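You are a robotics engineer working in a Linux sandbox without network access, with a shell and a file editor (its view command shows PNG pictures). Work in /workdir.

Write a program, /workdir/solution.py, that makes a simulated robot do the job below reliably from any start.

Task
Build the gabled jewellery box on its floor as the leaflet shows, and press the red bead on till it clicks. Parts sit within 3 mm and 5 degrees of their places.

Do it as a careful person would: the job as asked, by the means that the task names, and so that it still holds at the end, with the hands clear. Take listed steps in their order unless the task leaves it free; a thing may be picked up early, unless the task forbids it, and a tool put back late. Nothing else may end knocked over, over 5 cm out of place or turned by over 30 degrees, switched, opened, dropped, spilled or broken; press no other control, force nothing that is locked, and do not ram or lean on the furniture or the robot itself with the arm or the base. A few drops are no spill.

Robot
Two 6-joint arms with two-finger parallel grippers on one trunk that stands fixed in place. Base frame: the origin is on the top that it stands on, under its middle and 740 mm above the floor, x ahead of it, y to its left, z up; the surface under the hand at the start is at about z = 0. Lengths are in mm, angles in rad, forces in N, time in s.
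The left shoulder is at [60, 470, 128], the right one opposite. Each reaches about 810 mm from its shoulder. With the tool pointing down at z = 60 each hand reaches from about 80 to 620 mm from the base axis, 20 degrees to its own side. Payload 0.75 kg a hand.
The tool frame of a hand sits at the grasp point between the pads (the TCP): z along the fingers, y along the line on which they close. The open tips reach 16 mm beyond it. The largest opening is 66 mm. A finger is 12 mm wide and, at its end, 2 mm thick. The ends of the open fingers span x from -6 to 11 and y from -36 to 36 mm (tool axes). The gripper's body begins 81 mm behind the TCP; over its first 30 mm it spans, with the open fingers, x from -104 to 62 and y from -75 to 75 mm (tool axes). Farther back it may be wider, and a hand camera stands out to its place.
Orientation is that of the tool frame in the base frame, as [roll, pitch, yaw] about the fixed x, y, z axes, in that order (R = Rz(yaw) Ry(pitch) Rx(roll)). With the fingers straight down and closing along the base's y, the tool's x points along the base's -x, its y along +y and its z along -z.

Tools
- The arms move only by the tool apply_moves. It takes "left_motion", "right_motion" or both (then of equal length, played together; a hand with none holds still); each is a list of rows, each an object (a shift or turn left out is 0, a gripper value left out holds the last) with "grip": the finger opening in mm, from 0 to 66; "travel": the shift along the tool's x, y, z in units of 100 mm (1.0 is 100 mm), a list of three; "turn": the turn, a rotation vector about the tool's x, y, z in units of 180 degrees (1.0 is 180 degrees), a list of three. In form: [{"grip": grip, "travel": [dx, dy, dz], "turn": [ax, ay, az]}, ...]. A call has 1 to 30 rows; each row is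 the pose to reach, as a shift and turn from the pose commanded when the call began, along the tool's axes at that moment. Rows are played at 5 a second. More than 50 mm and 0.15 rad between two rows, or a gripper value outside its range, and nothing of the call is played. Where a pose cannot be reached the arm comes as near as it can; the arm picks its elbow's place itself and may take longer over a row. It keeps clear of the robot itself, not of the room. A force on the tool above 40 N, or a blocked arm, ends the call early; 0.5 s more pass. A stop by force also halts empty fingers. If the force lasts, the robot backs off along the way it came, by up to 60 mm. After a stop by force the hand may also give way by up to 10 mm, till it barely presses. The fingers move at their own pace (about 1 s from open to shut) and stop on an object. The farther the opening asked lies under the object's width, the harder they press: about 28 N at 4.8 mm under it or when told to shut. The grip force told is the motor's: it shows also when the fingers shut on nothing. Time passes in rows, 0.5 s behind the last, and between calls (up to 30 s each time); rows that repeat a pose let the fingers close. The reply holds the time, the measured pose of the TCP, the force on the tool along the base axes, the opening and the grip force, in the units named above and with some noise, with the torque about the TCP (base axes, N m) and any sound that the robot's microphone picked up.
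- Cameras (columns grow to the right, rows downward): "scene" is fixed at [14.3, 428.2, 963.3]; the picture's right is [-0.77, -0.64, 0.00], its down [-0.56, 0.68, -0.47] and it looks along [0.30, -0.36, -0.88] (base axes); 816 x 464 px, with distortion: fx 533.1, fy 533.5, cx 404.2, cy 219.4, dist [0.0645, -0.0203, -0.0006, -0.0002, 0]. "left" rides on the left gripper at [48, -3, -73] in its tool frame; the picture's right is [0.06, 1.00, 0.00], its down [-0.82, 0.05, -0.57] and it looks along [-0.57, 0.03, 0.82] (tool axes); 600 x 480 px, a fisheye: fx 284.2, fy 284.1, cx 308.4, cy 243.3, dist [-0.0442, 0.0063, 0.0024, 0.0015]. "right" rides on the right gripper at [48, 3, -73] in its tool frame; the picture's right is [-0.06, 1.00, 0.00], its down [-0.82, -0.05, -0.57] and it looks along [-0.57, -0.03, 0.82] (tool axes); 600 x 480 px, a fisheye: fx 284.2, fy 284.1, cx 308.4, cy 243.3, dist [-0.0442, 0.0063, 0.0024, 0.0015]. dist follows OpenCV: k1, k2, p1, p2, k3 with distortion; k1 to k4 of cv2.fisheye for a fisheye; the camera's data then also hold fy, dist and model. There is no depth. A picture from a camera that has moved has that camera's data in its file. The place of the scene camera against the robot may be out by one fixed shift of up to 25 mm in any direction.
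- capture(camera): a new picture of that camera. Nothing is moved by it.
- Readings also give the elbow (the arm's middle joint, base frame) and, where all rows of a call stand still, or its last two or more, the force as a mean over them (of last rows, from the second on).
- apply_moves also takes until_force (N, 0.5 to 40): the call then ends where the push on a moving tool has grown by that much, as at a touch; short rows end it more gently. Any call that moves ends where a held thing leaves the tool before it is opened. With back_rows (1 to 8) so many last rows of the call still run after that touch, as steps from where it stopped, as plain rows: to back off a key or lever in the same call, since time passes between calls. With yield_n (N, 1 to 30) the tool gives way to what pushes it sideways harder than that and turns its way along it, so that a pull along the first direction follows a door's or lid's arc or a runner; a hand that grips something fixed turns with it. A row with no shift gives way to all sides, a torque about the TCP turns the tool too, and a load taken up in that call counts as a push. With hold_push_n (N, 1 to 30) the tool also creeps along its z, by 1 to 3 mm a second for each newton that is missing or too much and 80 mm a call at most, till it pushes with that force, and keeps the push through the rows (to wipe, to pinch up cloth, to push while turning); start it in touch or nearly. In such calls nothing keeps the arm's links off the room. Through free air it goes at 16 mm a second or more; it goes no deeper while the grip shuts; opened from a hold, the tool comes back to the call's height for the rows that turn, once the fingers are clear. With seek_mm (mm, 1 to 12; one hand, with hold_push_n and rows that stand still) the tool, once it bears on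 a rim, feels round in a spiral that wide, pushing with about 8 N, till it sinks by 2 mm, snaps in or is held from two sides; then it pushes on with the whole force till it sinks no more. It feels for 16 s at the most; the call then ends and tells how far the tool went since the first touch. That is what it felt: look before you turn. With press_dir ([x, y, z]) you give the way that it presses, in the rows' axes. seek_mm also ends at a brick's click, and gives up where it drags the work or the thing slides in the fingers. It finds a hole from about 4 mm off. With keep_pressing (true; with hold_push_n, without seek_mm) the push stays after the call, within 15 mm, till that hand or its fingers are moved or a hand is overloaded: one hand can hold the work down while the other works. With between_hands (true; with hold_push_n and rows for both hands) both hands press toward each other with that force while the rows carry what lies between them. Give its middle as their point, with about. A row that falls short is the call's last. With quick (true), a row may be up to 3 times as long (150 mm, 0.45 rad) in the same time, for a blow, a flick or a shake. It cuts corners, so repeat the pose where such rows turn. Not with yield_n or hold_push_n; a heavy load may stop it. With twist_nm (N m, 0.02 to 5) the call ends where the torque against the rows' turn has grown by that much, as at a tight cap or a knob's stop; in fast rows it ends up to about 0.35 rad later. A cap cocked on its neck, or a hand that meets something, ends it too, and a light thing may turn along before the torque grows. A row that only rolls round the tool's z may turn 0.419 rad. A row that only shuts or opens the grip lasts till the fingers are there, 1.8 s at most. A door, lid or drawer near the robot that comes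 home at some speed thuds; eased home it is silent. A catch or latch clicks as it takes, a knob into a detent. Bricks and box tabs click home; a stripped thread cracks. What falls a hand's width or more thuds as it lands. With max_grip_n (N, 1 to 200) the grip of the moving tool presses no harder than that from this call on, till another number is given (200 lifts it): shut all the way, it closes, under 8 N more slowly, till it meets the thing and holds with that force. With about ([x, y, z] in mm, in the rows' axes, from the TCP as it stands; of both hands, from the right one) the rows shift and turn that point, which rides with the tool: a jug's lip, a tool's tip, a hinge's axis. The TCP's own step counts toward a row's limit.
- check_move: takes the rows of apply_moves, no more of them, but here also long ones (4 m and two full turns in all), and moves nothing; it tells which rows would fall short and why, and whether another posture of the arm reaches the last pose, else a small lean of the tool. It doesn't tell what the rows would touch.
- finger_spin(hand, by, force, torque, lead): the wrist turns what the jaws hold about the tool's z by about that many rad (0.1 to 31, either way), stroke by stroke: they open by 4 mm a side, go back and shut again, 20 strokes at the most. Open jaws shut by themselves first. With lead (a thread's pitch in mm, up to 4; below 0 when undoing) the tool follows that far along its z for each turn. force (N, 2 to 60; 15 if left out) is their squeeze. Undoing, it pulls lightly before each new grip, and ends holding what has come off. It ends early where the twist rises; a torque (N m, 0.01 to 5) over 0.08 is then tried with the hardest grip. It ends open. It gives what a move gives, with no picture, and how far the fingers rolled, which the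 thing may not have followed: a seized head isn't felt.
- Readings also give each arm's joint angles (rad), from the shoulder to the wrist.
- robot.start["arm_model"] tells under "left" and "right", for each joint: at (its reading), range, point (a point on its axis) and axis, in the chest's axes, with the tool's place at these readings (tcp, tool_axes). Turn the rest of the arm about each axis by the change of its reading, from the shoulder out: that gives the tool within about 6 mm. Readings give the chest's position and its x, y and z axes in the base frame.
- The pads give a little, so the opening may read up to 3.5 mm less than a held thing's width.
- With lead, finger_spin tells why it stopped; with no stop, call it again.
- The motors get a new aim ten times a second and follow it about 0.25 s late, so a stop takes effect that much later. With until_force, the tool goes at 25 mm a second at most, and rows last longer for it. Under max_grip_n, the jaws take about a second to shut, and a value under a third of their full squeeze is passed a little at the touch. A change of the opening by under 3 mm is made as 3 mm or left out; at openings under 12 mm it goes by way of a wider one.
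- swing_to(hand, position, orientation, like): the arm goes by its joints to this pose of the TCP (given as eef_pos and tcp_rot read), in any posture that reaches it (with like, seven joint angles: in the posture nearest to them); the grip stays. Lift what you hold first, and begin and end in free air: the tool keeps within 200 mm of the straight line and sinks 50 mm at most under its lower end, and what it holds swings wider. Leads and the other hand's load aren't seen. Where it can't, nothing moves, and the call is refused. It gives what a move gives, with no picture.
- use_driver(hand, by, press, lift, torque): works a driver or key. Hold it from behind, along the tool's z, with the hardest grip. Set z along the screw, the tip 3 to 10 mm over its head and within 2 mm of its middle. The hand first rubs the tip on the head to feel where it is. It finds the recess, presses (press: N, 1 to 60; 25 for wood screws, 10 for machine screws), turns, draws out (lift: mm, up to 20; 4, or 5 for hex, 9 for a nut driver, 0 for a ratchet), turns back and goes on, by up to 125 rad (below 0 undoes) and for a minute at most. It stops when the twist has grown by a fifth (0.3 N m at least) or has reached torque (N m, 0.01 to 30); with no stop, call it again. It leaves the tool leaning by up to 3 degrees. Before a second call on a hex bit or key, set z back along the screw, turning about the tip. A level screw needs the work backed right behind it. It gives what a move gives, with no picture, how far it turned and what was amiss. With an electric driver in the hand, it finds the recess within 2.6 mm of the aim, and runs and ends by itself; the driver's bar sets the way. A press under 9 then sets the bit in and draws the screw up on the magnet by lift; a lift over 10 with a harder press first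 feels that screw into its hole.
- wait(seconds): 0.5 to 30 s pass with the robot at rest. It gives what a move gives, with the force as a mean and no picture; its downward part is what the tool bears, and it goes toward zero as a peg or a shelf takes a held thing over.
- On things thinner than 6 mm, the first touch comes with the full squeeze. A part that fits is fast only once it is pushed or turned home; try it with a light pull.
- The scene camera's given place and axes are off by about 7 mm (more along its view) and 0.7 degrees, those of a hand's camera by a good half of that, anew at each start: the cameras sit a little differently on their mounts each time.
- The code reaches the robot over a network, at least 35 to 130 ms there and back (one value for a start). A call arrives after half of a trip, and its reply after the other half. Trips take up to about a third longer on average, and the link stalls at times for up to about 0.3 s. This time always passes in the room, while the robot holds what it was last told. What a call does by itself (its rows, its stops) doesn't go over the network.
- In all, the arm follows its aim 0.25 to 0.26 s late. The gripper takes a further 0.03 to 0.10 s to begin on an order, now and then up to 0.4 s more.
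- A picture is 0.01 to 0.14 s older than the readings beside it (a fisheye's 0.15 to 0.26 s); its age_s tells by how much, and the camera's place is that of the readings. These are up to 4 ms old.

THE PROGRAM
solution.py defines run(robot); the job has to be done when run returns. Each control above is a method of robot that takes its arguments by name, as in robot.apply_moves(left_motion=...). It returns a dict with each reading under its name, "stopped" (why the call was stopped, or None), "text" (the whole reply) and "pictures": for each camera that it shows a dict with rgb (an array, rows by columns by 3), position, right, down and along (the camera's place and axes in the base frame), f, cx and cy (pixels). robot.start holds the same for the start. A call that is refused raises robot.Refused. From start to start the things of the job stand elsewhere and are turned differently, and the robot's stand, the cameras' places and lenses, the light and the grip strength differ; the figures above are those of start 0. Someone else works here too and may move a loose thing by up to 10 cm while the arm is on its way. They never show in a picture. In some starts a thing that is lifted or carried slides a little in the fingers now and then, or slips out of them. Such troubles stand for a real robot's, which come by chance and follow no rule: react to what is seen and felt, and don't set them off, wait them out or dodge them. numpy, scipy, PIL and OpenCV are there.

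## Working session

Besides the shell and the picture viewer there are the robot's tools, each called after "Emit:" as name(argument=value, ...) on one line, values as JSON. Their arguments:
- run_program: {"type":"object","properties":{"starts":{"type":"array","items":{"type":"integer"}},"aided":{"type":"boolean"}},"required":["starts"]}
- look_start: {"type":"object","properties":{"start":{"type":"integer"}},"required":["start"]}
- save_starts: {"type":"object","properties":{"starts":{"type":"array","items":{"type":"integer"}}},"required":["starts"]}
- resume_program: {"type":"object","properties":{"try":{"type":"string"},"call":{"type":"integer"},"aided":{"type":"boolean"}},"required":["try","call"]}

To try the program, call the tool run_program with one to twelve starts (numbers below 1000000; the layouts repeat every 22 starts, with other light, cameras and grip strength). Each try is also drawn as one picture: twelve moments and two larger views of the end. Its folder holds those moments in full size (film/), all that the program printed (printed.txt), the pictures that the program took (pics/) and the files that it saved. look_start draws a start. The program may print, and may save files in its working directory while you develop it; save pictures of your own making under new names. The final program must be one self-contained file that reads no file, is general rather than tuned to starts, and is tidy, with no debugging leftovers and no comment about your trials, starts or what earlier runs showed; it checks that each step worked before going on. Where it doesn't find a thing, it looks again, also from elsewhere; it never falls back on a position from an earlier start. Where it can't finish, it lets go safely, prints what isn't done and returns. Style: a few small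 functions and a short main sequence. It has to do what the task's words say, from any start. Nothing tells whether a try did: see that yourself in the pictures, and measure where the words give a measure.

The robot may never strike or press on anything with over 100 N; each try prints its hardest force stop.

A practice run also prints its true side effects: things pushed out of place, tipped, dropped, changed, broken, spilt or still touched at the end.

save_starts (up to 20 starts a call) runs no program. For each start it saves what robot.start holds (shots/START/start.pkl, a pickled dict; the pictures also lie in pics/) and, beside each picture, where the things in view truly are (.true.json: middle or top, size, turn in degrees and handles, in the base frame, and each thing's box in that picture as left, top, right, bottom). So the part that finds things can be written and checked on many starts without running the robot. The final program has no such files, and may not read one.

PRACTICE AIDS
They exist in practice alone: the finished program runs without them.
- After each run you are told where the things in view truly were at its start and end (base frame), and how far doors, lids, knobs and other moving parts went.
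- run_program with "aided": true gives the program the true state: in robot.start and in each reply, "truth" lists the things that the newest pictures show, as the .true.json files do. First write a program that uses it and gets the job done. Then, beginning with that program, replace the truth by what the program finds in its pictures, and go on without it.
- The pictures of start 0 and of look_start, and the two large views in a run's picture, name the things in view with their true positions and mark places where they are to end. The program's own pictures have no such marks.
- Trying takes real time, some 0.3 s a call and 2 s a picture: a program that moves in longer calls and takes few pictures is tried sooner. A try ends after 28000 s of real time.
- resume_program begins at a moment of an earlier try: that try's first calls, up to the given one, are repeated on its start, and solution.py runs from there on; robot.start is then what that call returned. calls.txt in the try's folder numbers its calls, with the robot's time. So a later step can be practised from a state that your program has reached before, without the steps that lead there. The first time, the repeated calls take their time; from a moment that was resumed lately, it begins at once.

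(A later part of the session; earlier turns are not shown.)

```bash
cd /workdir && cat src/40_arm.py dev/x_ins.py dev/cfg.py dev/hook.py
```

```text
# ---------------------------------------------------------------- the arms

UPPER_ARM, FOREARM, HAND, BEND = 305.85, 300., 199.7, 0.196
LOWEST = np.array([-2.9, -1.7, 0.1, -2.9, 0.05, -2.9])
HIGHEST = np.array([2.9, 1.17, 3.0, 2.9, 2.1, 2.9])
RUN_UP = np.radians([1, 2.1, 1.5, 1, 1, 1])
SLEEVE = lathe(*[(38, z) for z in range(-30, 340, 20)], sides=10)
CALIBRATION_SPREAD = np.array([80, 80, 6, 0.03, 0.03, 0.2] + [0.05] * 6 + [4, 4, 4, 0.008, 0.008, 0.008])


def chain(q):
    """Elbow, wrist and tool pose, seen from the shoulder."""
    angle = np.moveaxis(np.degrees(q), -1, 0)
    waist = turn(Z, angle[0])
    forearm = waist @ turn(Y, angle[1] + angle[2])
    R = forearm @ turn(Z, angle[3]) @ turn(Y, angle[4]) @ turn(Z, angle[5])
    elbow = (waist @ turn(Y, angle[1] + np.degrees(BEND)))[..., 2] * UPPER_ARM
    wrist = elbow + forearm[..., 2] * FOREARM
    return elbow, wrist, pose(R, wrist + R[..., 2] * HAND)


def solve_chain(T):
    """Joint angles for tool poses seen from the shoulder."""
    wrist = T[..., :3, 3] - HAND * T[..., :3, 2]
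    span = norm(wrist, axis=-1)
    fold = np.arccos(np.clip((span ** 2 - UPPER_ARM ** 2 - FOREARM ** 2) / (2 * UPPER_ARM * FOREARM), -1, 1))
    lean = np.arccos(wrist[..., 2] / span) - np.arctan2(FOREARM * np.sin(fold), UPPER_ARM + FOREARM * np.cos(fold))
    waist = np.arctan2(wrist[..., 1], wrist[..., 0])
    W = np.swapaxes(turn(Z, np.degrees(waist)) @ turn(Y, np.degrees(lean + fold)), -1, -2) @ T[..., :3, :3]
    return np.stack([waist, lean - BEND, fold + BEND, np.arctan2(W[..., 1, 2], W[..., 0, 2]),
                     np.arccos(np.clip(W[..., 2, 2], -1, 1)), np.arctan2(W[..., 2, 1], -W[..., 2, 0])], -1)


def droop(q, heading):
    """How far the motors' aim has to lie beyond q, for sag and for friction in the joints' heading."""
    elbow, wrist, tool = chain(q)
    load = norm((elbow + wrist + 0.5 * tool[:3, 3])[:2]) / 1000
    sag = np.array([0, -1.4 * load, -0.6, 0, -0.1, 0])
    friction = np.array([0.3, 0.15 + 0.7 * load, 0.5, 0.2, 0.2, 0.2])
    return np.radians(sag + friction * heading)


class Trouble(Exception):
    """A part of the work did not go as planned."""


class Arm:
    """One arm. Its readings differ from the truth by a calibration that it learns from its own pictures."""

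    def __init__(self, robot, side):
        self.robot, self.side, self.sign = robot, side, 1 if side == 'left' else -1
        self.shoulder = pose(p=(60, 470 * self.sign, 128))
        self.mirror = np.array([-self.sign, 1, 1, -self.sign, 1, -self.sign])
        self.heading = np.zeros(6)
        self.read(robot.start)
        self.aim = self.q
        self.mount = inv(self.shoulder @ chain(self.q)[2]) @ picture_pose(robot.start['pictures'][side])
        self.errors, self.sightings = np.zeros(18), []
        self.load = self.grasp = None

    def read(self, reply):
        R = Rotation.from_euler('xyz', reply[self.side + '_tcp_rot']).as_matrix()
        self.q = solve_chain(inv(self.shoulder) @ pose(R, reply[self.side + '_eef_pos']))
        self.gap, self.force = reply[self.side + '_finger_gap'], np.array(reply[self.side + '_wrist_force'])
        return reply

    def moved(self, reply, aim):
        """Takes note of a motion's reply; a call that is cut short leaves the aim where the tool is."""
        self.read(reply)
        self.aim = aim
        if reply['stopped'] or 'out of reach' in reply['text']:
            self.aim, self.heading = self.q, np.zeros(6)
            raise Trouble(reply['stopped'] or f'the {self.side} arm fell short')
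        return reply

    def root(self, errors=None):
        return pose(p=(-350, 70, 0)) @ self.shoulder @ twist((self.errors if errors is None else errors)[:6])

    def tool(self, q=None, errors=None):
        errors = self.errors if errors is None else errors
        return self.root(errors) @ chain((self.q if q is None else q) + errors[6:12])[2]

    def camera(self, q=None, errors=None):
        errors = self.errors if errors is None else errors
        return self.tool(q, errors) @ self.mount @ twist(errors[12:])

    def joints(self, T):
        return solve_chain(inv(self.root()) @ T) - self.errors[6:12]

    def learn(self, view):
        """Refits the calibration with the camera's pose that a view has given."""
        variance = inv(view.information + np.diag([1e-3] * 3 + [10] * 3)) + np.diag([0.15] * 3 + [3e-6] * 3)
        self.sightings.append((view.q, inv(view.T), np.linalg.cholesky(inv(variance)).T))
        q, seen, weights = (np.array(column) for column in zip(*self.sightings))

        def misfit(errors):
            miss = np.einsum('nij,nj->ni', weights, untwist(seen @ self.camera(q, errors)))
            miss /= (1 + (miss * miss).sum(1, keepdims=True) / 20) ** 0.25
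            return np.r_[miss.ravel(), errors / CALIBRATION_SPREAD]
        self.errors = least_squares(misfit, self.errors, x_scale=CALIBRATION_SPREAD, max_nfev=8).x

    def strain(self, q):
        """0 for an easy posture, growing toward full stretch, the joints' ends and a straight wrist; inf beyond."""
        span = (UPPER_ARM + FOREARM) * np.cos((q[..., 2] + min(self.errors[8], 0) - BEND) / 2)
        room = np.minimum(q - LOWEST, HIGHEST - q).min(-1)
        shares = np.stack([(span - 540) / 58, 1 - room / 0.25, (0.65 - q[..., 4]) / 0.4])
        return np.where(shares.max(0) < 1, (np.maximum(shares, 0) ** 2).sum(0), np.inf)

    def postures(self, T, rise=0):
        """The joint angles for tool poses, and the strain of moving between them and poses higher by rise."""
        q, raised = self.joints(T), self.joints(shifted(T, rise * Z))
        return q, np.where(np.abs(raised - q).max(-1) < 1, np.maximum(self.strain(q), self.strain(raised)), np.inf)

    def swing(self, q):
        """Goes straight through joint space to q, in halves where the whole way is refused."""
        heading = np.clip(self.heading + (q - self.q) / 0.01, -1, 1)
        aim = q + droop(q, heading)
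        T = self.shoulder @ chain(aim)[2]
        try:
            reply = self.robot.swing_to(hand=self.side, position=T[:3, 3].tolist(),
                                        orientation=Rotation.from_matrix(T[:3, :3]).as_euler('xyz').tolist(),
                                        like=np.insert(aim * self.mirror, 2, 0).tolist())
        except self.robot.Refused as refusal:
            if np.abs(q - self.q).max() < 0.3:
                raise Trouble(f'the {self.side} arm cannot swing on: {refusal}') from None
            self.swing((self.q + q) / 2)
            return self.swing(q)
        self.heading = heading
        self.moved(reply, aim)

    def play(self, aims, **options):
        """Leads the motors' aim through these joint angles in one call."""
        steps = untwist(inv(chain(self.aim)[2]) @ chain(np.array(aims))[2])
        rows = [{'travel': (x[:3] / 100).tolist(), 'turn': (x[3:] / np.pi).tolist()} for x in steps]
        return self.moved(self.robot.apply_moves(**{self.side + '_motion': rows}, **options), aims[-1])

    def slide(self, T, step=15, **options):
        """Goes along a straight line to T, allowing for sag and friction."""
        start, last = self.tool(), self.q
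        distance, angle = gap_between(start, T)
        count = int(min(max(distance / step, angle / 4) + 1, 30))
        bias, aims = self.aim - last - droop(last, self.heading), []
        for q in self.joints(between(start, T, np.arange(1, count + 1) / count)):
            self.heading = np.clip(self.heading + (q - last) / 0.003, -1, 1)
            aims.append(q + droop(q, self.heading) + bias)
            last = q
        return self.play(aims, **options)

    def aims_for(self, ways):
        """Aims that shift the tool by these offsets, and do not turn it."""
        qs = self.joints(shifted(self.tool(), ways))
        return solve_chain(shifted(chain(self.aim)[2], chain(qs)[2][..., :3, 3] - chain(self.q)[2][:3, 3]))

    def shift(self, way, step=3, **options):
        count = int(norm(way) / step) + 1
        return self.play(self.aims_for(np.outer(np.arange(1, count + 1) / count, way)), **options)

    def run_up(self, aim):
        """Backs off and comes in to an aim with each joint in its heading, so that friction acts alike each time."""
        self.play([aim - share * self.heading * RUN_UP for share in (1, 1, 0.5, 0.15, 0)])

    def come_down(self, T):
        """Goes to T, with each joint turning the way in which it will go on when the tool sinks."""
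        q = self.joints(T)
        bias = self.aim - self.q - droop(self.q, self.heading)
        self.heading = np.sign(self.joints(shifted(T, -Z)) - q)
        self.run_up(q + droop(q, self.heading) + bias)

    def grip(self, opening):
        self.read(self.robot.apply_moves(**{self.side + '_motion': [{'grip': float(opening)}]}))

    def rest(self, seconds=0.5):
        return self.read(self.robot.wait(seconds=seconds))

    def look(self, other, spread=(1, 0.004)):
        picture = self.robot.capture(camera=self.side)['pictures'][self.side]
        view = View(picture, self.camera(), spread, self.hand() + other.hand())
        view.q, view.arm = self.q, self
        return view

    def hand(self):
        return hand_parts(self.tool(), self.gap)

    def forearm(self, q):
        """Points on a sleeve round the forearm."""
        elbow, wrist, _ = chain(q + self.errors[6:12])
        axis = unit(wrist - elbow)
        side = unit(np.cross(axis, Z))
        return apply(self.root() @ pose(np.c_[side, np.cross(axis, side), axis], elbow), SLEEVE)
RESUME='/workdir/runs/018_start13/state01.pkl'
def run(robot):
    robot = Spy(robot); shop, steps, k = restore(robot, RESUME); step = DEV['step'] = steps[k]
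    plan, _ = shop.plan(step); shop.take(plan); arm = plan.arm
    above = lambda h: shifted(plan.goal, (step.depth + h) * Z)
    tip = np.array([[0, 0, -11.]])
    way = lambda h: (apply(above(h), tip) - apply(arm.tool() @ inv(arm.grasp), tip))[0]
    shop.travel(arm, arm.joints(above(HOVER) @ arm.grasp)); shop.watch(arm, plan.part, above(4), plan.goal, []); shop.measure(arm, [])
    out = unit((plan.goal[:3, 3] - arm.root()[:3, 3]) * [1, 1, 0]); tan = np.cross(Z, out); rng = np.random.default_rng(1); data = {}
    def rows(base, offs): arm.play(solve_chain(shifted(base, np.array(offs))))
    def A(base, d): arm.run_up(solve_chain(shifted(base, d)))
    def B(base, d): rows(base, [d + s * (22 * Z + 11 * tan - 5 * out) for s in (1, 1, 0.6, 0.25, 0)])
    def C(base, d): rows(base, [d + s * (22 * Z + 11 * tan - 5 * out) for s in (1, 1, 0.7, 0.45, 0.3, 0.2, 0.1, 0)])
    def D(base, d): rows(base, [d + r * (np.cos(a) * tan + np.sin(a) * out) + 12 * s * Z for r, a, s in zip(np.linspace(7, 0, 14), np.arange(14) * np.pi / 2, [1, 1, .9, .8, .7, .6, .5, .4, .3, .2, .1, 0, 0, 0])])
    def E(base, d): rows(base, [d + 22 * Z + 11 * tan - 5 * out] * 2 + [d + 8 * Z, d + 4 * Z, d])
    for f in (A, B, C, D, E):
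        arm.come_down(above(20) @ arm.grasp); base = chain(arm.aim)[2]; data[f.__name__] = rec = []
        for t in range(14):
            d = np.zeros(3) if t < 4 else rng.uniform(-2.5, 2.5, 3); f(base, d); p0 = -way(20); arm.rest(1.0); p1 = -way(20); q = arm.q
            v = None
            if f in (A, B): shop.measure(arm, [], STEADY); v = -way(20)
            arm.play(solve_chain(shifted(chain(arm.aim)[2], -np.array([3, 6.])[:, None] * Z))); rec.append((d, p0, p1, v, -way(20), q))
    pickle.dump(data, open('data.pkl', 'wb'))
RESUME, LAST = None, 9


# ================================================================ development hooks
import pickle, time, os, sys, traceback
np.set_printoptions(precision=2, suppress=True, linewidth=220)
DEV = dict(n=0, t=0, k=0, log=[])
LOG = open('log.txt', 'w')
def say(*a):
    print('%4d %5.0f' % (DEV['n'], DEV['t']), *a, file=LOG, flush=True)
def fmt(x, d=1): return '[' + ' '.join('%.*f' % (d, v) for v in x) + ']'
def dpose(A, B):
    """B against A in world axes"""
    return fmt(B[:3, 3] - A[:3, 3]) + fmt(np.degrees(Rotation.from_matrix(B[:3, :3] @ A[:3, :3].T).as_rotvec()))
class Spy:
    def __init__(s, robot): s._r = robot; s.start = robot.start; s.Refused = robot.Refused
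    def __getattr__(s, name):
        f = getattr(s._r, name)
        def call(**kw):
            try: r = f(**kw)
            except Exception as e:
                say('REFUSED', name, e); raise
            DEV['n'] += 1; DEV['t'] = r.get('t', DEV['t'])
            extra = [l for l in r['text'].split('\n') if not any(l.startswith(p) for p in ('t:', 'left_', 'right_', 'chest'))]
            if name != 'capture' and (r['stopped'] or any(w in l for l in extra for w in ('reach', 'sound', 'heard', 'click', 'thud', 'left the', 'short', 'touch', 'slid', 'push'))): say('   >>', name, r['stopped'], ' | '.join(extra)[:400])
            if r.get('truth'): DEV['truth'] = r['truth']
            return r
        return call
def wrap(cls, name, after=None, before=None):
    f = getattr(cls, name)
    def g(*a, **k):
        b = before(*a, **k) if before else None
        r = f(*a, **k)
        if after: after(r, b, *a, **k)
        return r
    setattr(cls, name, g)
def keep(tag, views, parts):
    DEV['k'] += 1
    rec = dict(tag=tag, n=DEV['n'], parts=[(p.kind, p.T) for p in parts], views=[dict(rgb=cv2.imencode('.png', v.rgb.astype(np.uint8))[1], focus=v.focus, centre=v.centre, lens=v.lens, T=v.T, expected=v.expected, spread=v.spread, size=v.size, side=v.arm.side, q=v.q,
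          hands=[(h.shape is PALM, h.T) for h in v.hands], edges={k: v.edges[k] for k in ('found', 'good', 'owner') if k in v.edges} if hasattr(v, 'edges') else {}) for v in views])
    return rec
_locate = Workshop.locate
def locate(self, part, views, frame, spread, supports=()):
    T0 = part.T; before = [(p.kind, p.T) for p in self.parts]; q = -1
    try:
        q = _locate(self, part, views, frame, spread, supports); return q
    finally:
        rec = keep('locate', views, self.parts); rec.update(part=self.parts.index(part), before=before, frame=frame, spread=spread, supports=[self.parts.index(p) for p in supports], fixed=[self.parts.index(p) for p in self.fixed])
        pickle.dump(rec, open('v%03d.pkl' % DEV['k'], 'wb'))
        step = DEV.get('step'); G = step.goals[gap_between(part.T, step.goals)[1].argmin()] if step else part.T
        near = norm((G - part.T)[:2, 3]) < 40
        say('  v%03d %s q%.2f' % (DEV['k'], part.kind, q), 'd%.1f/%.1f' % gap_between(T0, part.T), ('OFF ' + dpose(step.offset() @ G, part.T)) if near else '', ' '.join('%.2f/%.1f' % (v.match, gap_between(v.expected, v.T)[0]) for v in views))
Workshop.locate = locate
def _slid(r, b, arm, T, *a, **k): say('    slide', arm.side[0], 'miss', dpose(T, arm.tool()), 'F', fmt(arm.force, 0), 'gap %.1f' % arm.gap)
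def _shifted(r, b, arm, way, *a, **k): say('    shift', arm.side[0], fmt(way), 'miss', dpose(shifted(b, way), arm.tool()), 'F', fmt(arm.force, 0))
wrap(Arm, 'slide', _slid); wrap(Arm, 'shift', _shifted, lambda arm, *a, **k: arm.tool())
wrap(Arm, 'grip', lambda r, b, arm, o: say('    grip', arm.side[0], o, 'gap %.1f' % arm.gap, 'moved', dpose(b, arm.tool())), lambda arm, o: arm.tool())
wrap(Arm, 'come_down', None, lambda arm, T: say('    come_down'))
def _describe(T):
    z = T[:3, 2]; return 'az%.0f t%.0f' % (np.degrees(np.arctan2(z[1], z[0])), np.degrees(np.arccos(min(1, -z[2]))))
wrap(Workshop, 'take', None, lambda self, p: say('TAKE', p.part.kind, p.arm.side, fmt(p.part.T[:3, 3], 0), _describe(p.part.T @ p.grasp), '->', fmt(p.goal[:3, 3], 0), _describe(p.goal @ p.grasp), 'cost %.2f' % p.cost, 'cpu %.0f' % time.process_time()))
wrap(Workshop, 'watch', lambda r, b, self, arm, *a: say('  watch', fmt(self.other(arm).camera()[:3, 3], 0), _describe(self.other(arm).tool())))
def _found(r, b, self, views):
    pickle.dump(keep('survey', views, self.parts), open('survey%03d.pkl' % DEV['k'], 'wb'))
    say('found', DEV['k'], ' '.join('%s%s%s' % (p.kind, fmt(p.middle(), 0), fmt(p.T[:3, 2])) for p in self.parts[b:]), 'missing', self.missing(), 'cpu %.0f' % time.process_time())
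wrap(Workshop, 'find_missing', _found, lambda self, views: len(self.parts))
wrap(Workshop, 'recover', None, lambda self, t: (say('TROUBLE', repr(t)[:200], fmt(self.arms[0].tool()[:3, 3], 0), fmt(self.arms[1].tool()[:3, 3], 0)), print(DEV['n'], DEV['step'].kind, repr(t)[:70])))
def snapshot(shop, steps, k):
    ix = lambda p: None if p is None else shop.parts.index(p)
    pickle.dump(dict(n=DEV['n'], k=k, parts=[(p.kind, p.T) for p in shop.parts], fixed=[ix(p) for p in shop.fixed], steps=[ix(s.part) for s in steps],
                     arms=[{a: v for a, v in arm.__dict__.items() if a != 'robot'} for arm in shop.arms]), open('state%02d.pkl' % k, 'wb'))
    say('STEP', k, steps[k].kind if k < len(steps) else 'end')
def restore(robot, path):
    s = pickle.load(open(path, 'rb')); shop = Workshop.__new__(Workshop); shop.arms = []
    for d in s['arms']:
        arm = Arm.__new__(Arm); arm.__dict__.update(d); arm.robot = robot; arm.mirror = np.array([-arm.sign, 1, 1, -arm.sign, 1, -arm.sign]); shop.arms.append(arm)
    shop.parts = [new_part(*p) for p in s['parts']]; shop.fixed = [shop.parts[i] for i in s['fixed']]
    steps = instructions()
    for step, i in zip(steps, s['steps']): step.part = None if i is None else shop.parts[i]
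    DEV['n'] = s['n']
    return shop, steps, s['k']
def run(robot):
    robot = Spy(robot); first = 0
    try:
        if RESUME: shop, steps, first = restore(robot, RESUME)
        else:
            shop, steps = Workshop(robot), instructions()
            views = shop.calibrate(); say('calibrated', ['%.2f' % v.match for v in views], 'cpu %.0f' % time.process_time())
            shop.find_missing(views)
        for k in range(first, LAST):
            snapshot(shop, steps, k); DEV['step'] = steps[k]
            shop.install(steps[k])
        snapshot(shop, steps, LAST)
        print('done', DEV['n'], DEV['t'])
    except Exception as e:
        say(' <- '.join('%s:%d' % (f.name, f.lineno) for f in traceback.extract_tb(e.__traceback__)[::-1]), repr(e)); print('FAILED', DEV['n'], repr(e))
```

```bash
cd /workdir && cat src/50_plan.py src/60_work.py
```

```text
# ---------------------------------------------------------------- keeping clear

TRUNK = lathe(*[(50, z) for z in range(0, 700, 15)])
PEDESTAL = lathe(*[(110, z) for z in (0, 25)], *[(75, z) for z in range(40, 190, 15)], sides=32)


@functools.cache
def hand_points(gap):
    """Points on a hand, the denser the nearer to the fingertips."""
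    points = np.vstack([part.points() for part in hand_parts(pose(), gap)])
    return np.vstack([thinned(points, 13), points[points[:, 2] > -25]])


class Room:
    """All that one arm has to keep clear of: the parts, the trunk, and the other arm in some postures."""

    def __init__(self, arm, parts, other=None, postures=()):
        robot = [apply(arm.root() @ inv(arm.shoulder), TRUNK)]
        for q in postures:
            robot += [other.forearm(q), apply(other.tool(q), hand_points(round(other.gap)))]
        self.arm, self.robot = arm, cKDTree(np.vstack(robot))
        self.own_base = cKDTree(apply(shifted(arm.root(), -128 * Z), PEDESTAL))
        self.things = cKDTree(np.vstack([part.points() for part in parts]), balanced_tree=False)

    def clearance(self, points, most=26):
        """Distance from points to the table and the things, or to a margin round the robot."""
        near = [tree.query(points, distance_upper_bound=most + margin)[0].min() - margin
                for tree, margin in ((self.things, 0), (self.robot, 25), (self.own_base, 10))]
        return min(*near, points[:, 2].min(), most)

    def clearance_at(self, q, load):
        """The clearance of the forearm and of load, which are points that ride with the tool."""
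        return min(self.clearance(apply(self.arm.tool(q), load)), self.clearance(self.arm.forearm(q)))

    def passable(self, a, b, load, least):
        """Whether the swing from a to b stays clear; toward its ends it may come as near as they are."""
        count = int(np.abs(b - a).max() / 0.04) + 2
        qs = np.linspace(a, b, count)
        way = norm(np.diff(self.arm.tool(qs)[:, :3, 3], axis=0), axis=1).cumsum()
        first, last = (self.clearance_at(q, load) for q in (a, b))
        need = np.minimum(least, np.minimum(first + 0.15 * way, last + 0.15 * (way[-1] - way)) - 2)
        return all(self.clearance_at(qs[k + 1], load) > need[k] for k in RANDOM.permutation(count - 2))

    def route(self, goal, load):
        """Postures to swing through in order to get to goal, or None."""
        start, back = self.arm.q, np.eye(6)[1]
        routes = [[goal]]
        for rise in (0.12, 0.25, 0.4, 0.6):
            a, b = start - rise * back, goal - rise * back
            routes += [[b, goal], [a, goal], [a, b, goal]]
        routes += [[start - 0.25 * back, (start + goal) / 2 + RANDOM.standard_normal(6) * 0.4 - 0.5 * back,
                    goal - 0.25 * back, goal] for _ in range(20)]
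        for least in (25, 12):
            for route in routes:
                within = all(((LOWEST < q) & (q < HIGHEST)).all() for q in route[:-1])
                if within and all(self.passable(a, b, load, least) for a, b in zip([start] + route, route)):
                    return route
        return None


# ---------------------------------------------------------------- choosing grasps

PAD = np.array([2., 0., 9.])
AROUND = [turn(Z, degrees) @ X for degrees in range(0, 180, 30)]
PINCHES = {'post': [((0, 0, z), axis, 16) for z in (52, 64) for axis in (X, Y)],
           'long wall': [((0, 0, 60), X, 5)], 'short wall': [((0, 0, 60), X, 5)], 'insert': [((0, 0, 42), X, 7)],
           'frame': [((0, 0, 19), X, 16)], 'gable': [((0, 0, 28), X, 5)], 'panel': [((3, 0, 16), Y, 22)],
           'beam': [((0, 0, 9), X, 17)] + [((0, 0, 20), axis, 5) for axis in AROUND],
           'bead': [((0, 0, 10), axis, 16) for axis in AROUND]}
LIFT, SLACK = 45., 12


@functools.cache
def grasps(kind):
    """Poses of the tool, in a part's frame, in which the pads pinch it and the hand clears it; and their widths."""
    found = []
    for (point, axis, width), s in itertools.product(PINCHES[kind], SIGNS):
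        upright = np.c_[np.cross(s * axis, -Z), s * axis, -Z]
        found += [(T, width) for T in pose(upright @ turn(Y, np.arange(-120, 121, 5)), point) @ pose(p=-PAD)
                  if SHAPES[kind].depth(apply(T, hand_points(width + 3))).max() < -1]
    return [np.array(column) for column in zip(*found)]


def awkwardness(T):
    """Grows as the hand's camera comes to lie above the fingers, where they hide what is under them."""
    return 2 * np.maximum(T[..., 2, 0], 0) + 0.5 * np.maximum(T[..., 2, 2] + 0.6, 0)


class Plan:
    """How one arm takes a part and where it puts it; the grasp is the tool's pose in the part's frame."""

    def __init__(self, arm, part, grasp, width, goal, cost):
        self.arm, self.part, self.grasp, self.width, self.goal, self.cost = arm, part, grasp, width, goal, cost


def tightness(room, T, q, rise, width):
    """Grows as the open hand comes near to something on its way down to T; inf if it is too near."""
    hand = hand_points(width + SLACK)
    tips, rest = hand[hand[:, 2] > -5], hand[hand[:, 2] <= -5]
    near = min(room.clearance(apply(T, rest), 14), room.clearance(apply(T, tips), 10) + 4)
    if near > 4.5:
        above = np.vstack([apply(shifted(T, height * Z), hand) for height in (12, 30, rise)])
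        near = min(near, room.clearance(above, 14), room.clearance(room.arm.forearm(q)) - 10)
    return (max(14 - near, 0) / 8) ** 2 if near > 4.5 else np.inf


def direct_plan(rooms, part, goals, rise):
    """The easiest plan that takes a part to one of some equivalent goals in one grasp, or None."""
    (held, widths), best, least = grasps(part.kind), None, np.inf
    starts, ends = part.T @ held, goals[:, None] @ held
    for room in rooms:
        (q_start, taking), (q_end, putting) = room.arm.postures(starts, LIFT), room.arm.postures(ends, rise)
        costs = taking + 0.1 * awkwardness(starts) + putting + awkwardness(ends) + 6 * (widths < widths.max())
        at_start = functools.cache(lambda k: tightness(room, starts[k], q_start[k], LIFT, widths[k]))
        for g, k in zip(*np.unravel_index(np.argsort(costs, None)[:300], costs.shape)):
            if costs[g, k] + 0.1 < least and costs[g, k] + at_start(k) + 0.1 < least:
                cost = costs[g, k] + at_start(k) + tightness(room, ends[g, k], q_end[g, k], rise, widths[k])
                if cost < least:
                    best, least = Plan(room.arm, part, held[k], widths[k], goals[g], cost), cost
    return best


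def resting_places(part, room):
    """Poses in which a part would stand flat and free, on the board or on the table before it."""
    spots = np.mgrid[-230:101:25, -250:301:25].reshape(2, -1).T
    places = np.array([at(x, y, 0, degrees) for x, y in spots for degrees in range(0, 360, 30)])
    levels = ground(apply(places, block(*zip(part.shape.low - 5, part.shape.high + 5))))
    places[:, 2, 3] = levels[:, 0] - part.shape.low[2]
    places = places[(np.ptp(levels, axis=1) == 0) & (levels[:, 0] <= BOARD_TOP)]
    near = room.things.query(apply(shifted(places, 12 * Z), thinned(part.shape.points, 14)), distance_upper_bound=11.5)
    return places[np.isinf(near[0]).all(1)]


def plan_by_way_of_table(rooms, part, goals, rise):
    """A plan that puts a part down where an arm can take it anew for its goal, or None."""
    held, places = grasps(part.kind)[0], resting_places(part, rooms[0])
    held = held[::len(held) // 40 + 1]
    ends = goals[:, None] @ held
    first, second = np.full((2, len(places)), np.inf)
    for arm in (room.arm for room in rooms):
        there = arm.postures(places[:, None] @ held, LIFT)[1] + 0.5 * awkwardness(places[:, None] @ held)
        first = np.minimum(first, (there + arm.postures(part.T @ held, LIFT)[1]).min(1))
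        second = np.minimum(second, (there + (arm.postures(ends, rise)[1] + awkwardness(ends)).min(0)).min(1))
    found = []
    for k in np.argsort(first + second)[:60]:
        plan = first[k] + second[k] < np.inf and direct_plan(rooms, part, places[k][None], LIFT)
        onward = plan and direct_plan(rooms, new_part(part.kind, places[k]), goals, rise)
        if onward:
            plan.cost += onward.cost + 3
            found.append(plan)
        if len(found) > 3:
            break
    return min(found, key=lambda plan: plan.cost, default=None)


# ---------------------------------------------------------------- choosing viewpoints

def viewpoints(arm, room, target, points, parts, beside=None):
    """Postures, best first, from which an arm's camera sees points near a target, and across the view beside."""
    azimuth, tilt, away = (a.ravel() for a in np.meshgrid(range(-180, 180, 10), range(5, 85, 10), (80, 120, 170, 240)))
    T = pose(pointing(azimuth, tilt), target) @ pose(p=-away[:, None] * Z)
    q, strain = arm.postures(T)
    eyes = (T @ arm.mount)[:, :3, 3]
    sight = unit(target - eyes)
    costs = 0.3 * strain + norm(target - eyes, axis=1) / 130 + 2 * (sight[:, 2] + 0.5) ** 2
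    if beside is not None:
        costs += 1.5 * (sight @ unit(target - beside)) ** 2
    found = []
    for k in np.argsort(costs)[:np.isfinite(costs).sum()]:
        if len(found) < 25 and room.clearance_at(q[k], hand_points(66)) > 25:
            hidden = trace(parts, eyes[k], unit(points - eyes[k]))[0] < norm(points - eyes[k], axis=1) - 2
            found.append((costs[k] + 3 * hidden.mean(), k))
    return [q[k] for _, k in sorted(found)]
# ---------------------------------------------------------------- the workshop

PARK = ((250, 480, 270), 0, 0)
SURVEY = [((280, 260, 270), -60, -15), ((280, 300, 200), 40, 0), ((310, 130, 200), -90, 15), ((230, 60, 210), -10, 25),
          ((370, 340, 190), -150, 5), ((370, 100, 190), -75, 45), ((210, 280, 190), 15, 35)]
COUNTS = {'frame': 1, 'insert': 1, 'panel': 2, 'long wall': 2, 'short wall': 2, 'gable': 2, 'beam': 1, 'post': 4, 'bead': 1}
IN_HAND = (2, 0.7, 2, 0.02, 0.08, 0.02)
AT_REST = (4, 4, 1.5, 0.03, 0.03, 0.08)
IN_SEAT = (0.7, 0.7, 0.5, 0.015, 0.015, 0.04)
SURE = 0.4


class Lost(Trouble):
    def __init__(self, part):
        super().__init__(f'the {part.kind} is not where it was')
        self.part = part


class Workshop:
    """The two arms and what is known of the parts."""

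    def __init__(self, robot):
        self.arms = [Arm(robot, 'left'), Arm(robot, 'right')]
        self.parts = standing_parts()
        self.fixed = self.parts[:2]

    def other(self, arm):
        return self.arms[arm is self.arms[0]]

    def without(self, part):
        return [each for each in self.parts if each is not part]

    # ------------------------------------------------------------ getting about

    def posture(self, arm, place, azimuth, tilt):
        """Joint angles for a pose that is given for the left arm in the robot's base frame."""
        T = pose(pointing(azimuth * arm.sign, tilt), np.multiply(place, (1, arm.sign, 1)))
        return solve_chain(inv(arm.shoulder) @ T)

    def room(self, arm):
        return Room(arm, self.without(arm.load), self.other(arm), [self.other(arm).q])

    def route(self, arm, q):
        load = hand_points(round(arm.gap))
        if arm.load:
            load = np.vstack([load, apply(inv(arm.grasp), thinned(arm.load.shape.points, 8))])
        return self.room(arm).route(q, load)

    def travel(self, arm, q):
        route = self.route(arm, q)
        if route is None:
            raise Trouble(f'no clear way for the {arm.side} arm')
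        for q in route:
            arm.swing(q)

    def park(self, arm):
        q = self.posture(arm, *PARK)
        if np.abs(q - arm.q).max() > 0.1:
            self.travel(arm, q)

    # ------------------------------------------------------------ looking

    def look(self, *arms):
        reply = arms[0].rest()
        for arm in self.arms:
            arm.read(reply)
            if arm.load:
                arm.load.T = arm.tool() @ inv(arm.grasp)
        return [arm.look(self.other(arm)) for arm in arms]

    def calibrate(self):
        """Lets each arm look at the kit from all sides, and learn from it where its hand truly is."""
        views = []
        for arm in self.arms[::-1]:
            arm.swing(self.posture(arm, *PARK))
        for arm in self.arms:
            for stop in SURVEY:
                arm.swing(self.posture(arm, *stop))
                view, = self.look(arm)
                view.spread = np.repeat((60, 0.1) if len(arm.sightings) < 4 else (5, 0.02), 3)
                locate_camera(view, self.parts, 40 if len(arm.sightings) < 2 else 4)
                if view.match > SURE:
                    arm.learn(view)
                    view.expected, view.spread = view.T, np.repeat((0.3, 0.001), 3)
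                    views.append(view)
            arm.swing(self.posture(arm, *PARK))
            if len(arm.sightings) < 4:
                raise Trouble(f'the {arm.side} camera does not find the kit')
        return views

    def survey(self):
        """Views of the whole table from both hands, from somewhat other places each time."""
        views = []
        for arm in self.arms:
            self.park(self.other(arm))
            arm.grip(66)
            for place, azimuth, tilt in SURVEY:
                q = self.posture(arm, place + RANDOM.uniform(-25, 25, 3) + 30 * Z, azimuth + RANDOM.uniform(-15, 15), tilt)
                if arm.strain(q) < np.inf and self.room(arm).clearance_at(q, hand_points(66)) > 25 and self.route(arm, q):
                    self.travel(arm, q)
                    views += self.look(arm)
            self.park(arm)
        fit(views, self.parts, reaches=(5, 3), trusted=self.fixed)
        return views

    def missing(self):
        return [kind for kind, count in COUNTS.items() for _ in range(count - sum(p.kind == kind for p in self.parts))]

    def find_missing(self, views):
        evidence = Evidence(views, self.parts)
        for kind in self.missing():
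            part, quality = search(kind, evidence)
            if quality > SURE:
                self.parts.append(part)
                evidence.add(part)

    def locate(self, part, views, frame, spread, supports=()):
        """Fits a part that lies near where it was thought to be; searches wider if that fails."""
        others = {each: (own_frame(each), IN_SEAT) for each in supports}
        expected = part.T
        quality = fit(views, self.parts, {part: (frame, spread), **others}, (12, 8, 5, 3), self.fixed)[0]
        if quality < SURE:
            part.T = Evidence(views, self.without(part)).climb(part.shape, frame, expected, 3 * np.array(spread))
            others = {each: (own_frame(each), IN_SEAT) for each in supports}
            free = {part: (part.T @ inv(expected) @ frame, spread), **others}
            quality = fit(views, self.parts, free, (8, 5, 3), self.fixed)[0]
        if quality < 0.6 * SURE:
            part.T = expected
            raise Lost(part)
        return quality

    def measure(self, arm, supports, spread=IN_HAND):
        """Finds, with both cameras, how the part lies in the fingers and where its supports stand."""
        views = self.look(arm, self.other(arm))
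        self.locate(arm.load, views, arm.tool() @ pose(p=PAD), spread, supports)
        arm.grasp = inv(arm.load.T) @ arm.tool()

    def watch(self, arm, part, T, lowest, supports):
        """Brings the other arm's camera to where it sees the part go in at pose T."""
        watcher, there = self.other(arm), new_part(part.kind, T)
        hands = hand_parts(T @ arm.grasp, arm.gap)
        points = np.vstack([thinned(each.points(), 12) for each in [there] + supports])
        target = there.middle() - 0.25 * np.ptp(there.points()[:, 2]) * Z
        room = Room(watcher, self.parts, arm, arm.joints(between(arm.tool(), lowest @ arm.grasp, [0, 0.5, 1])))
        eye = (T @ arm.grasp @ arm.mount)[:3, 3]
        for q in viewpoints(watcher, room, target, points, self.without(part) + [there] + hands, eye):
            if self.route(watcher, q):
                return self.travel(watcher, q)
        raise Trouble('no place to watch from')

    # ------------------------------------------------------------ handling

    def plan(self, step):
        """The easiest plan for a step, if need be one that first puts a part down for a new grasp."""
        parts = [part for part in self.parts if part.kind == step.kind and part not in self.fixed]
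        for planner in (direct_plan, plan_by_way_of_table):
            plans = [planner([Room(arm, self.without(part)) for arm in self.arms], part, step.goals, step.depth + HOVER)
                     for part in parts]
            if any(plans):
                return min(filter(None, plans), key=lambda plan: plan.cost), planner is direct_plan
        raise Trouble(f'no {step.kind} within reach')

    def take(self, plan):
        arm, part = plan.arm, plan.part
        self.park(self.other(arm))
        arm.grip(plan.width + SLACK)
        self.travel(arm, arm.joints(shifted(part.T @ plan.grasp, LIFT * Z)))
        self.locate(part, self.look(arm), own_frame(part), AT_REST)
        T = part.T @ plan.grasp
        arm.slide(shifted(T, 14 * Z))
        arm.slide(T)
        arm.grip(0)
        if not plan.width - 4.5 < arm.gap < plan.width + 2:
            arm.grip(plan.width + SLACK)
            arm.slide(shifted(T, LIFT * Z))
            raise Lost(part)
        x = untwist(inv(T @ pose(p=PAD)) @ arm.tool() @ pose(p=PAD)) * [1, 0, 1, 0, 1, 0]
        arm.load, arm.grasp = part, plan.grasp @ pose(p=PAD) @ twist(x) @ pose(p=-PAD)
        arm.slide(shifted(arm.tool(), LIFT * Z))

    def release(self, plan, rise):
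        arm = plan.arm
        arm.load.T, arm.load = arm.tool() @ inv(arm.grasp), None
        arm.grip(plan.width + SLACK)
        arm.slide(shifted(arm.tool(), rise * Z))

    def put_down(self, plan):
        arm = plan.arm
        self.travel(arm, arm.joints(shifted(plan.goal @ arm.grasp, LIFT * Z)))
        arm.slide(shifted(plan.goal @ arm.grasp, 12 * Z))
        arm.slide(shifted(plan.goal @ arm.grasp, -1 * Z))
        self.release(plan, LIFT)
        self.locate(plan.part, self.look(arm), own_frame(plan.part), AT_REST)

    def put_in(self, plan, step):
        arm, supports = plan.arm, [each.part for each in step.supports]

        def above(height):
            return shifted(step.offset() @ plan.goal, (step.depth + height) * Z)

        def way(height):
            tip = np.array([[0, 0, arm.load.shape.low[2]]])
            return (apply(above(height), tip) - apply(arm.tool() @ inv(arm.grasp), tip))[0]

        self.travel(arm, arm.joints(above(HOVER) @ arm.grasp))
        self.watch(arm, plan.part, above(4), plan.goal, supports)
        self.measure(arm, supports)
        for attempt in range(6):
            arm.come_down(above(6) @ arm.grasp)
            self.measure(arm, supports, STEADY)
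            for k in range(5):
                if gap_between(arm.load.T, above(0))[1] > 0.7 and k < 2:
                    arm.come_down(above(6) @ arm.grasp)
                elif norm(way(0)[:2]) > 0.5 + 0.1 * k or not -6 < way(0)[2] < -1:
                    arm.run_up(arm.aims_for(way(3.5)))
                else:
                    break
                self.measure(arm, supports, STEADY)
            arm.shift(way(-5.5))
            self.measure(arm, supports, STEADY)
            if way(0)[2] > 2.5:
                break
            arm.slide(above(12) @ arm.grasp)
        else:
            raise Trouble(f'the {step.kind} does not go in')
        arm.slide(shifted(arm.tool(), way(-step.depth - 2)), 8)
        self.release(plan, LIFT)

    def check(self, plan, step):
        views = self.look(plan.arm, self.other(plan.arm))
        step.part = plan.part
        self.locate(plan.part, views, own_frame(plan.part), (2, 2, 3, 0.03, 0.03, 0.05))
        distance, angle = gap_between(plan.part.T, plan.goal)
        if distance > 2.4 or angle > 4:
            raise Trouble(f'the {step.kind} is not seated')
        self.fixed.append(plan.part)

    def recover(self, trouble):
        """Forgets a part that has gone astray, and looks for it anew."""
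        lost = [trouble.part] if isinstance(trouble, Lost) else []
        for arm in self.arms:
            arm.rest()
            if arm.load and arm.gap < 1.5:
                lost, arm.load = [arm.load], None
            elif arm.load:
                raise trouble
        self.parts = [part for part in self.parts if part not in lost]
        if self.missing():
            self.find_missing(self.survey())

    def install(self, step):
        for attempt in range(5):
            try:
                plan, direct = self.plan(step)
                self.take(plan)
                if not direct:
                    self.put_down(plan)
                    continue
                self.put_in(plan, step)
                return self.check(plan, step)
            except Trouble as trouble:
                self.recover(trouble)
        raise Trouble(f'the {step.kind} is not in')


HOVER = 28.
STEADY = (1, 0.7, 1, 0.01, 0.02, 0.01)
```

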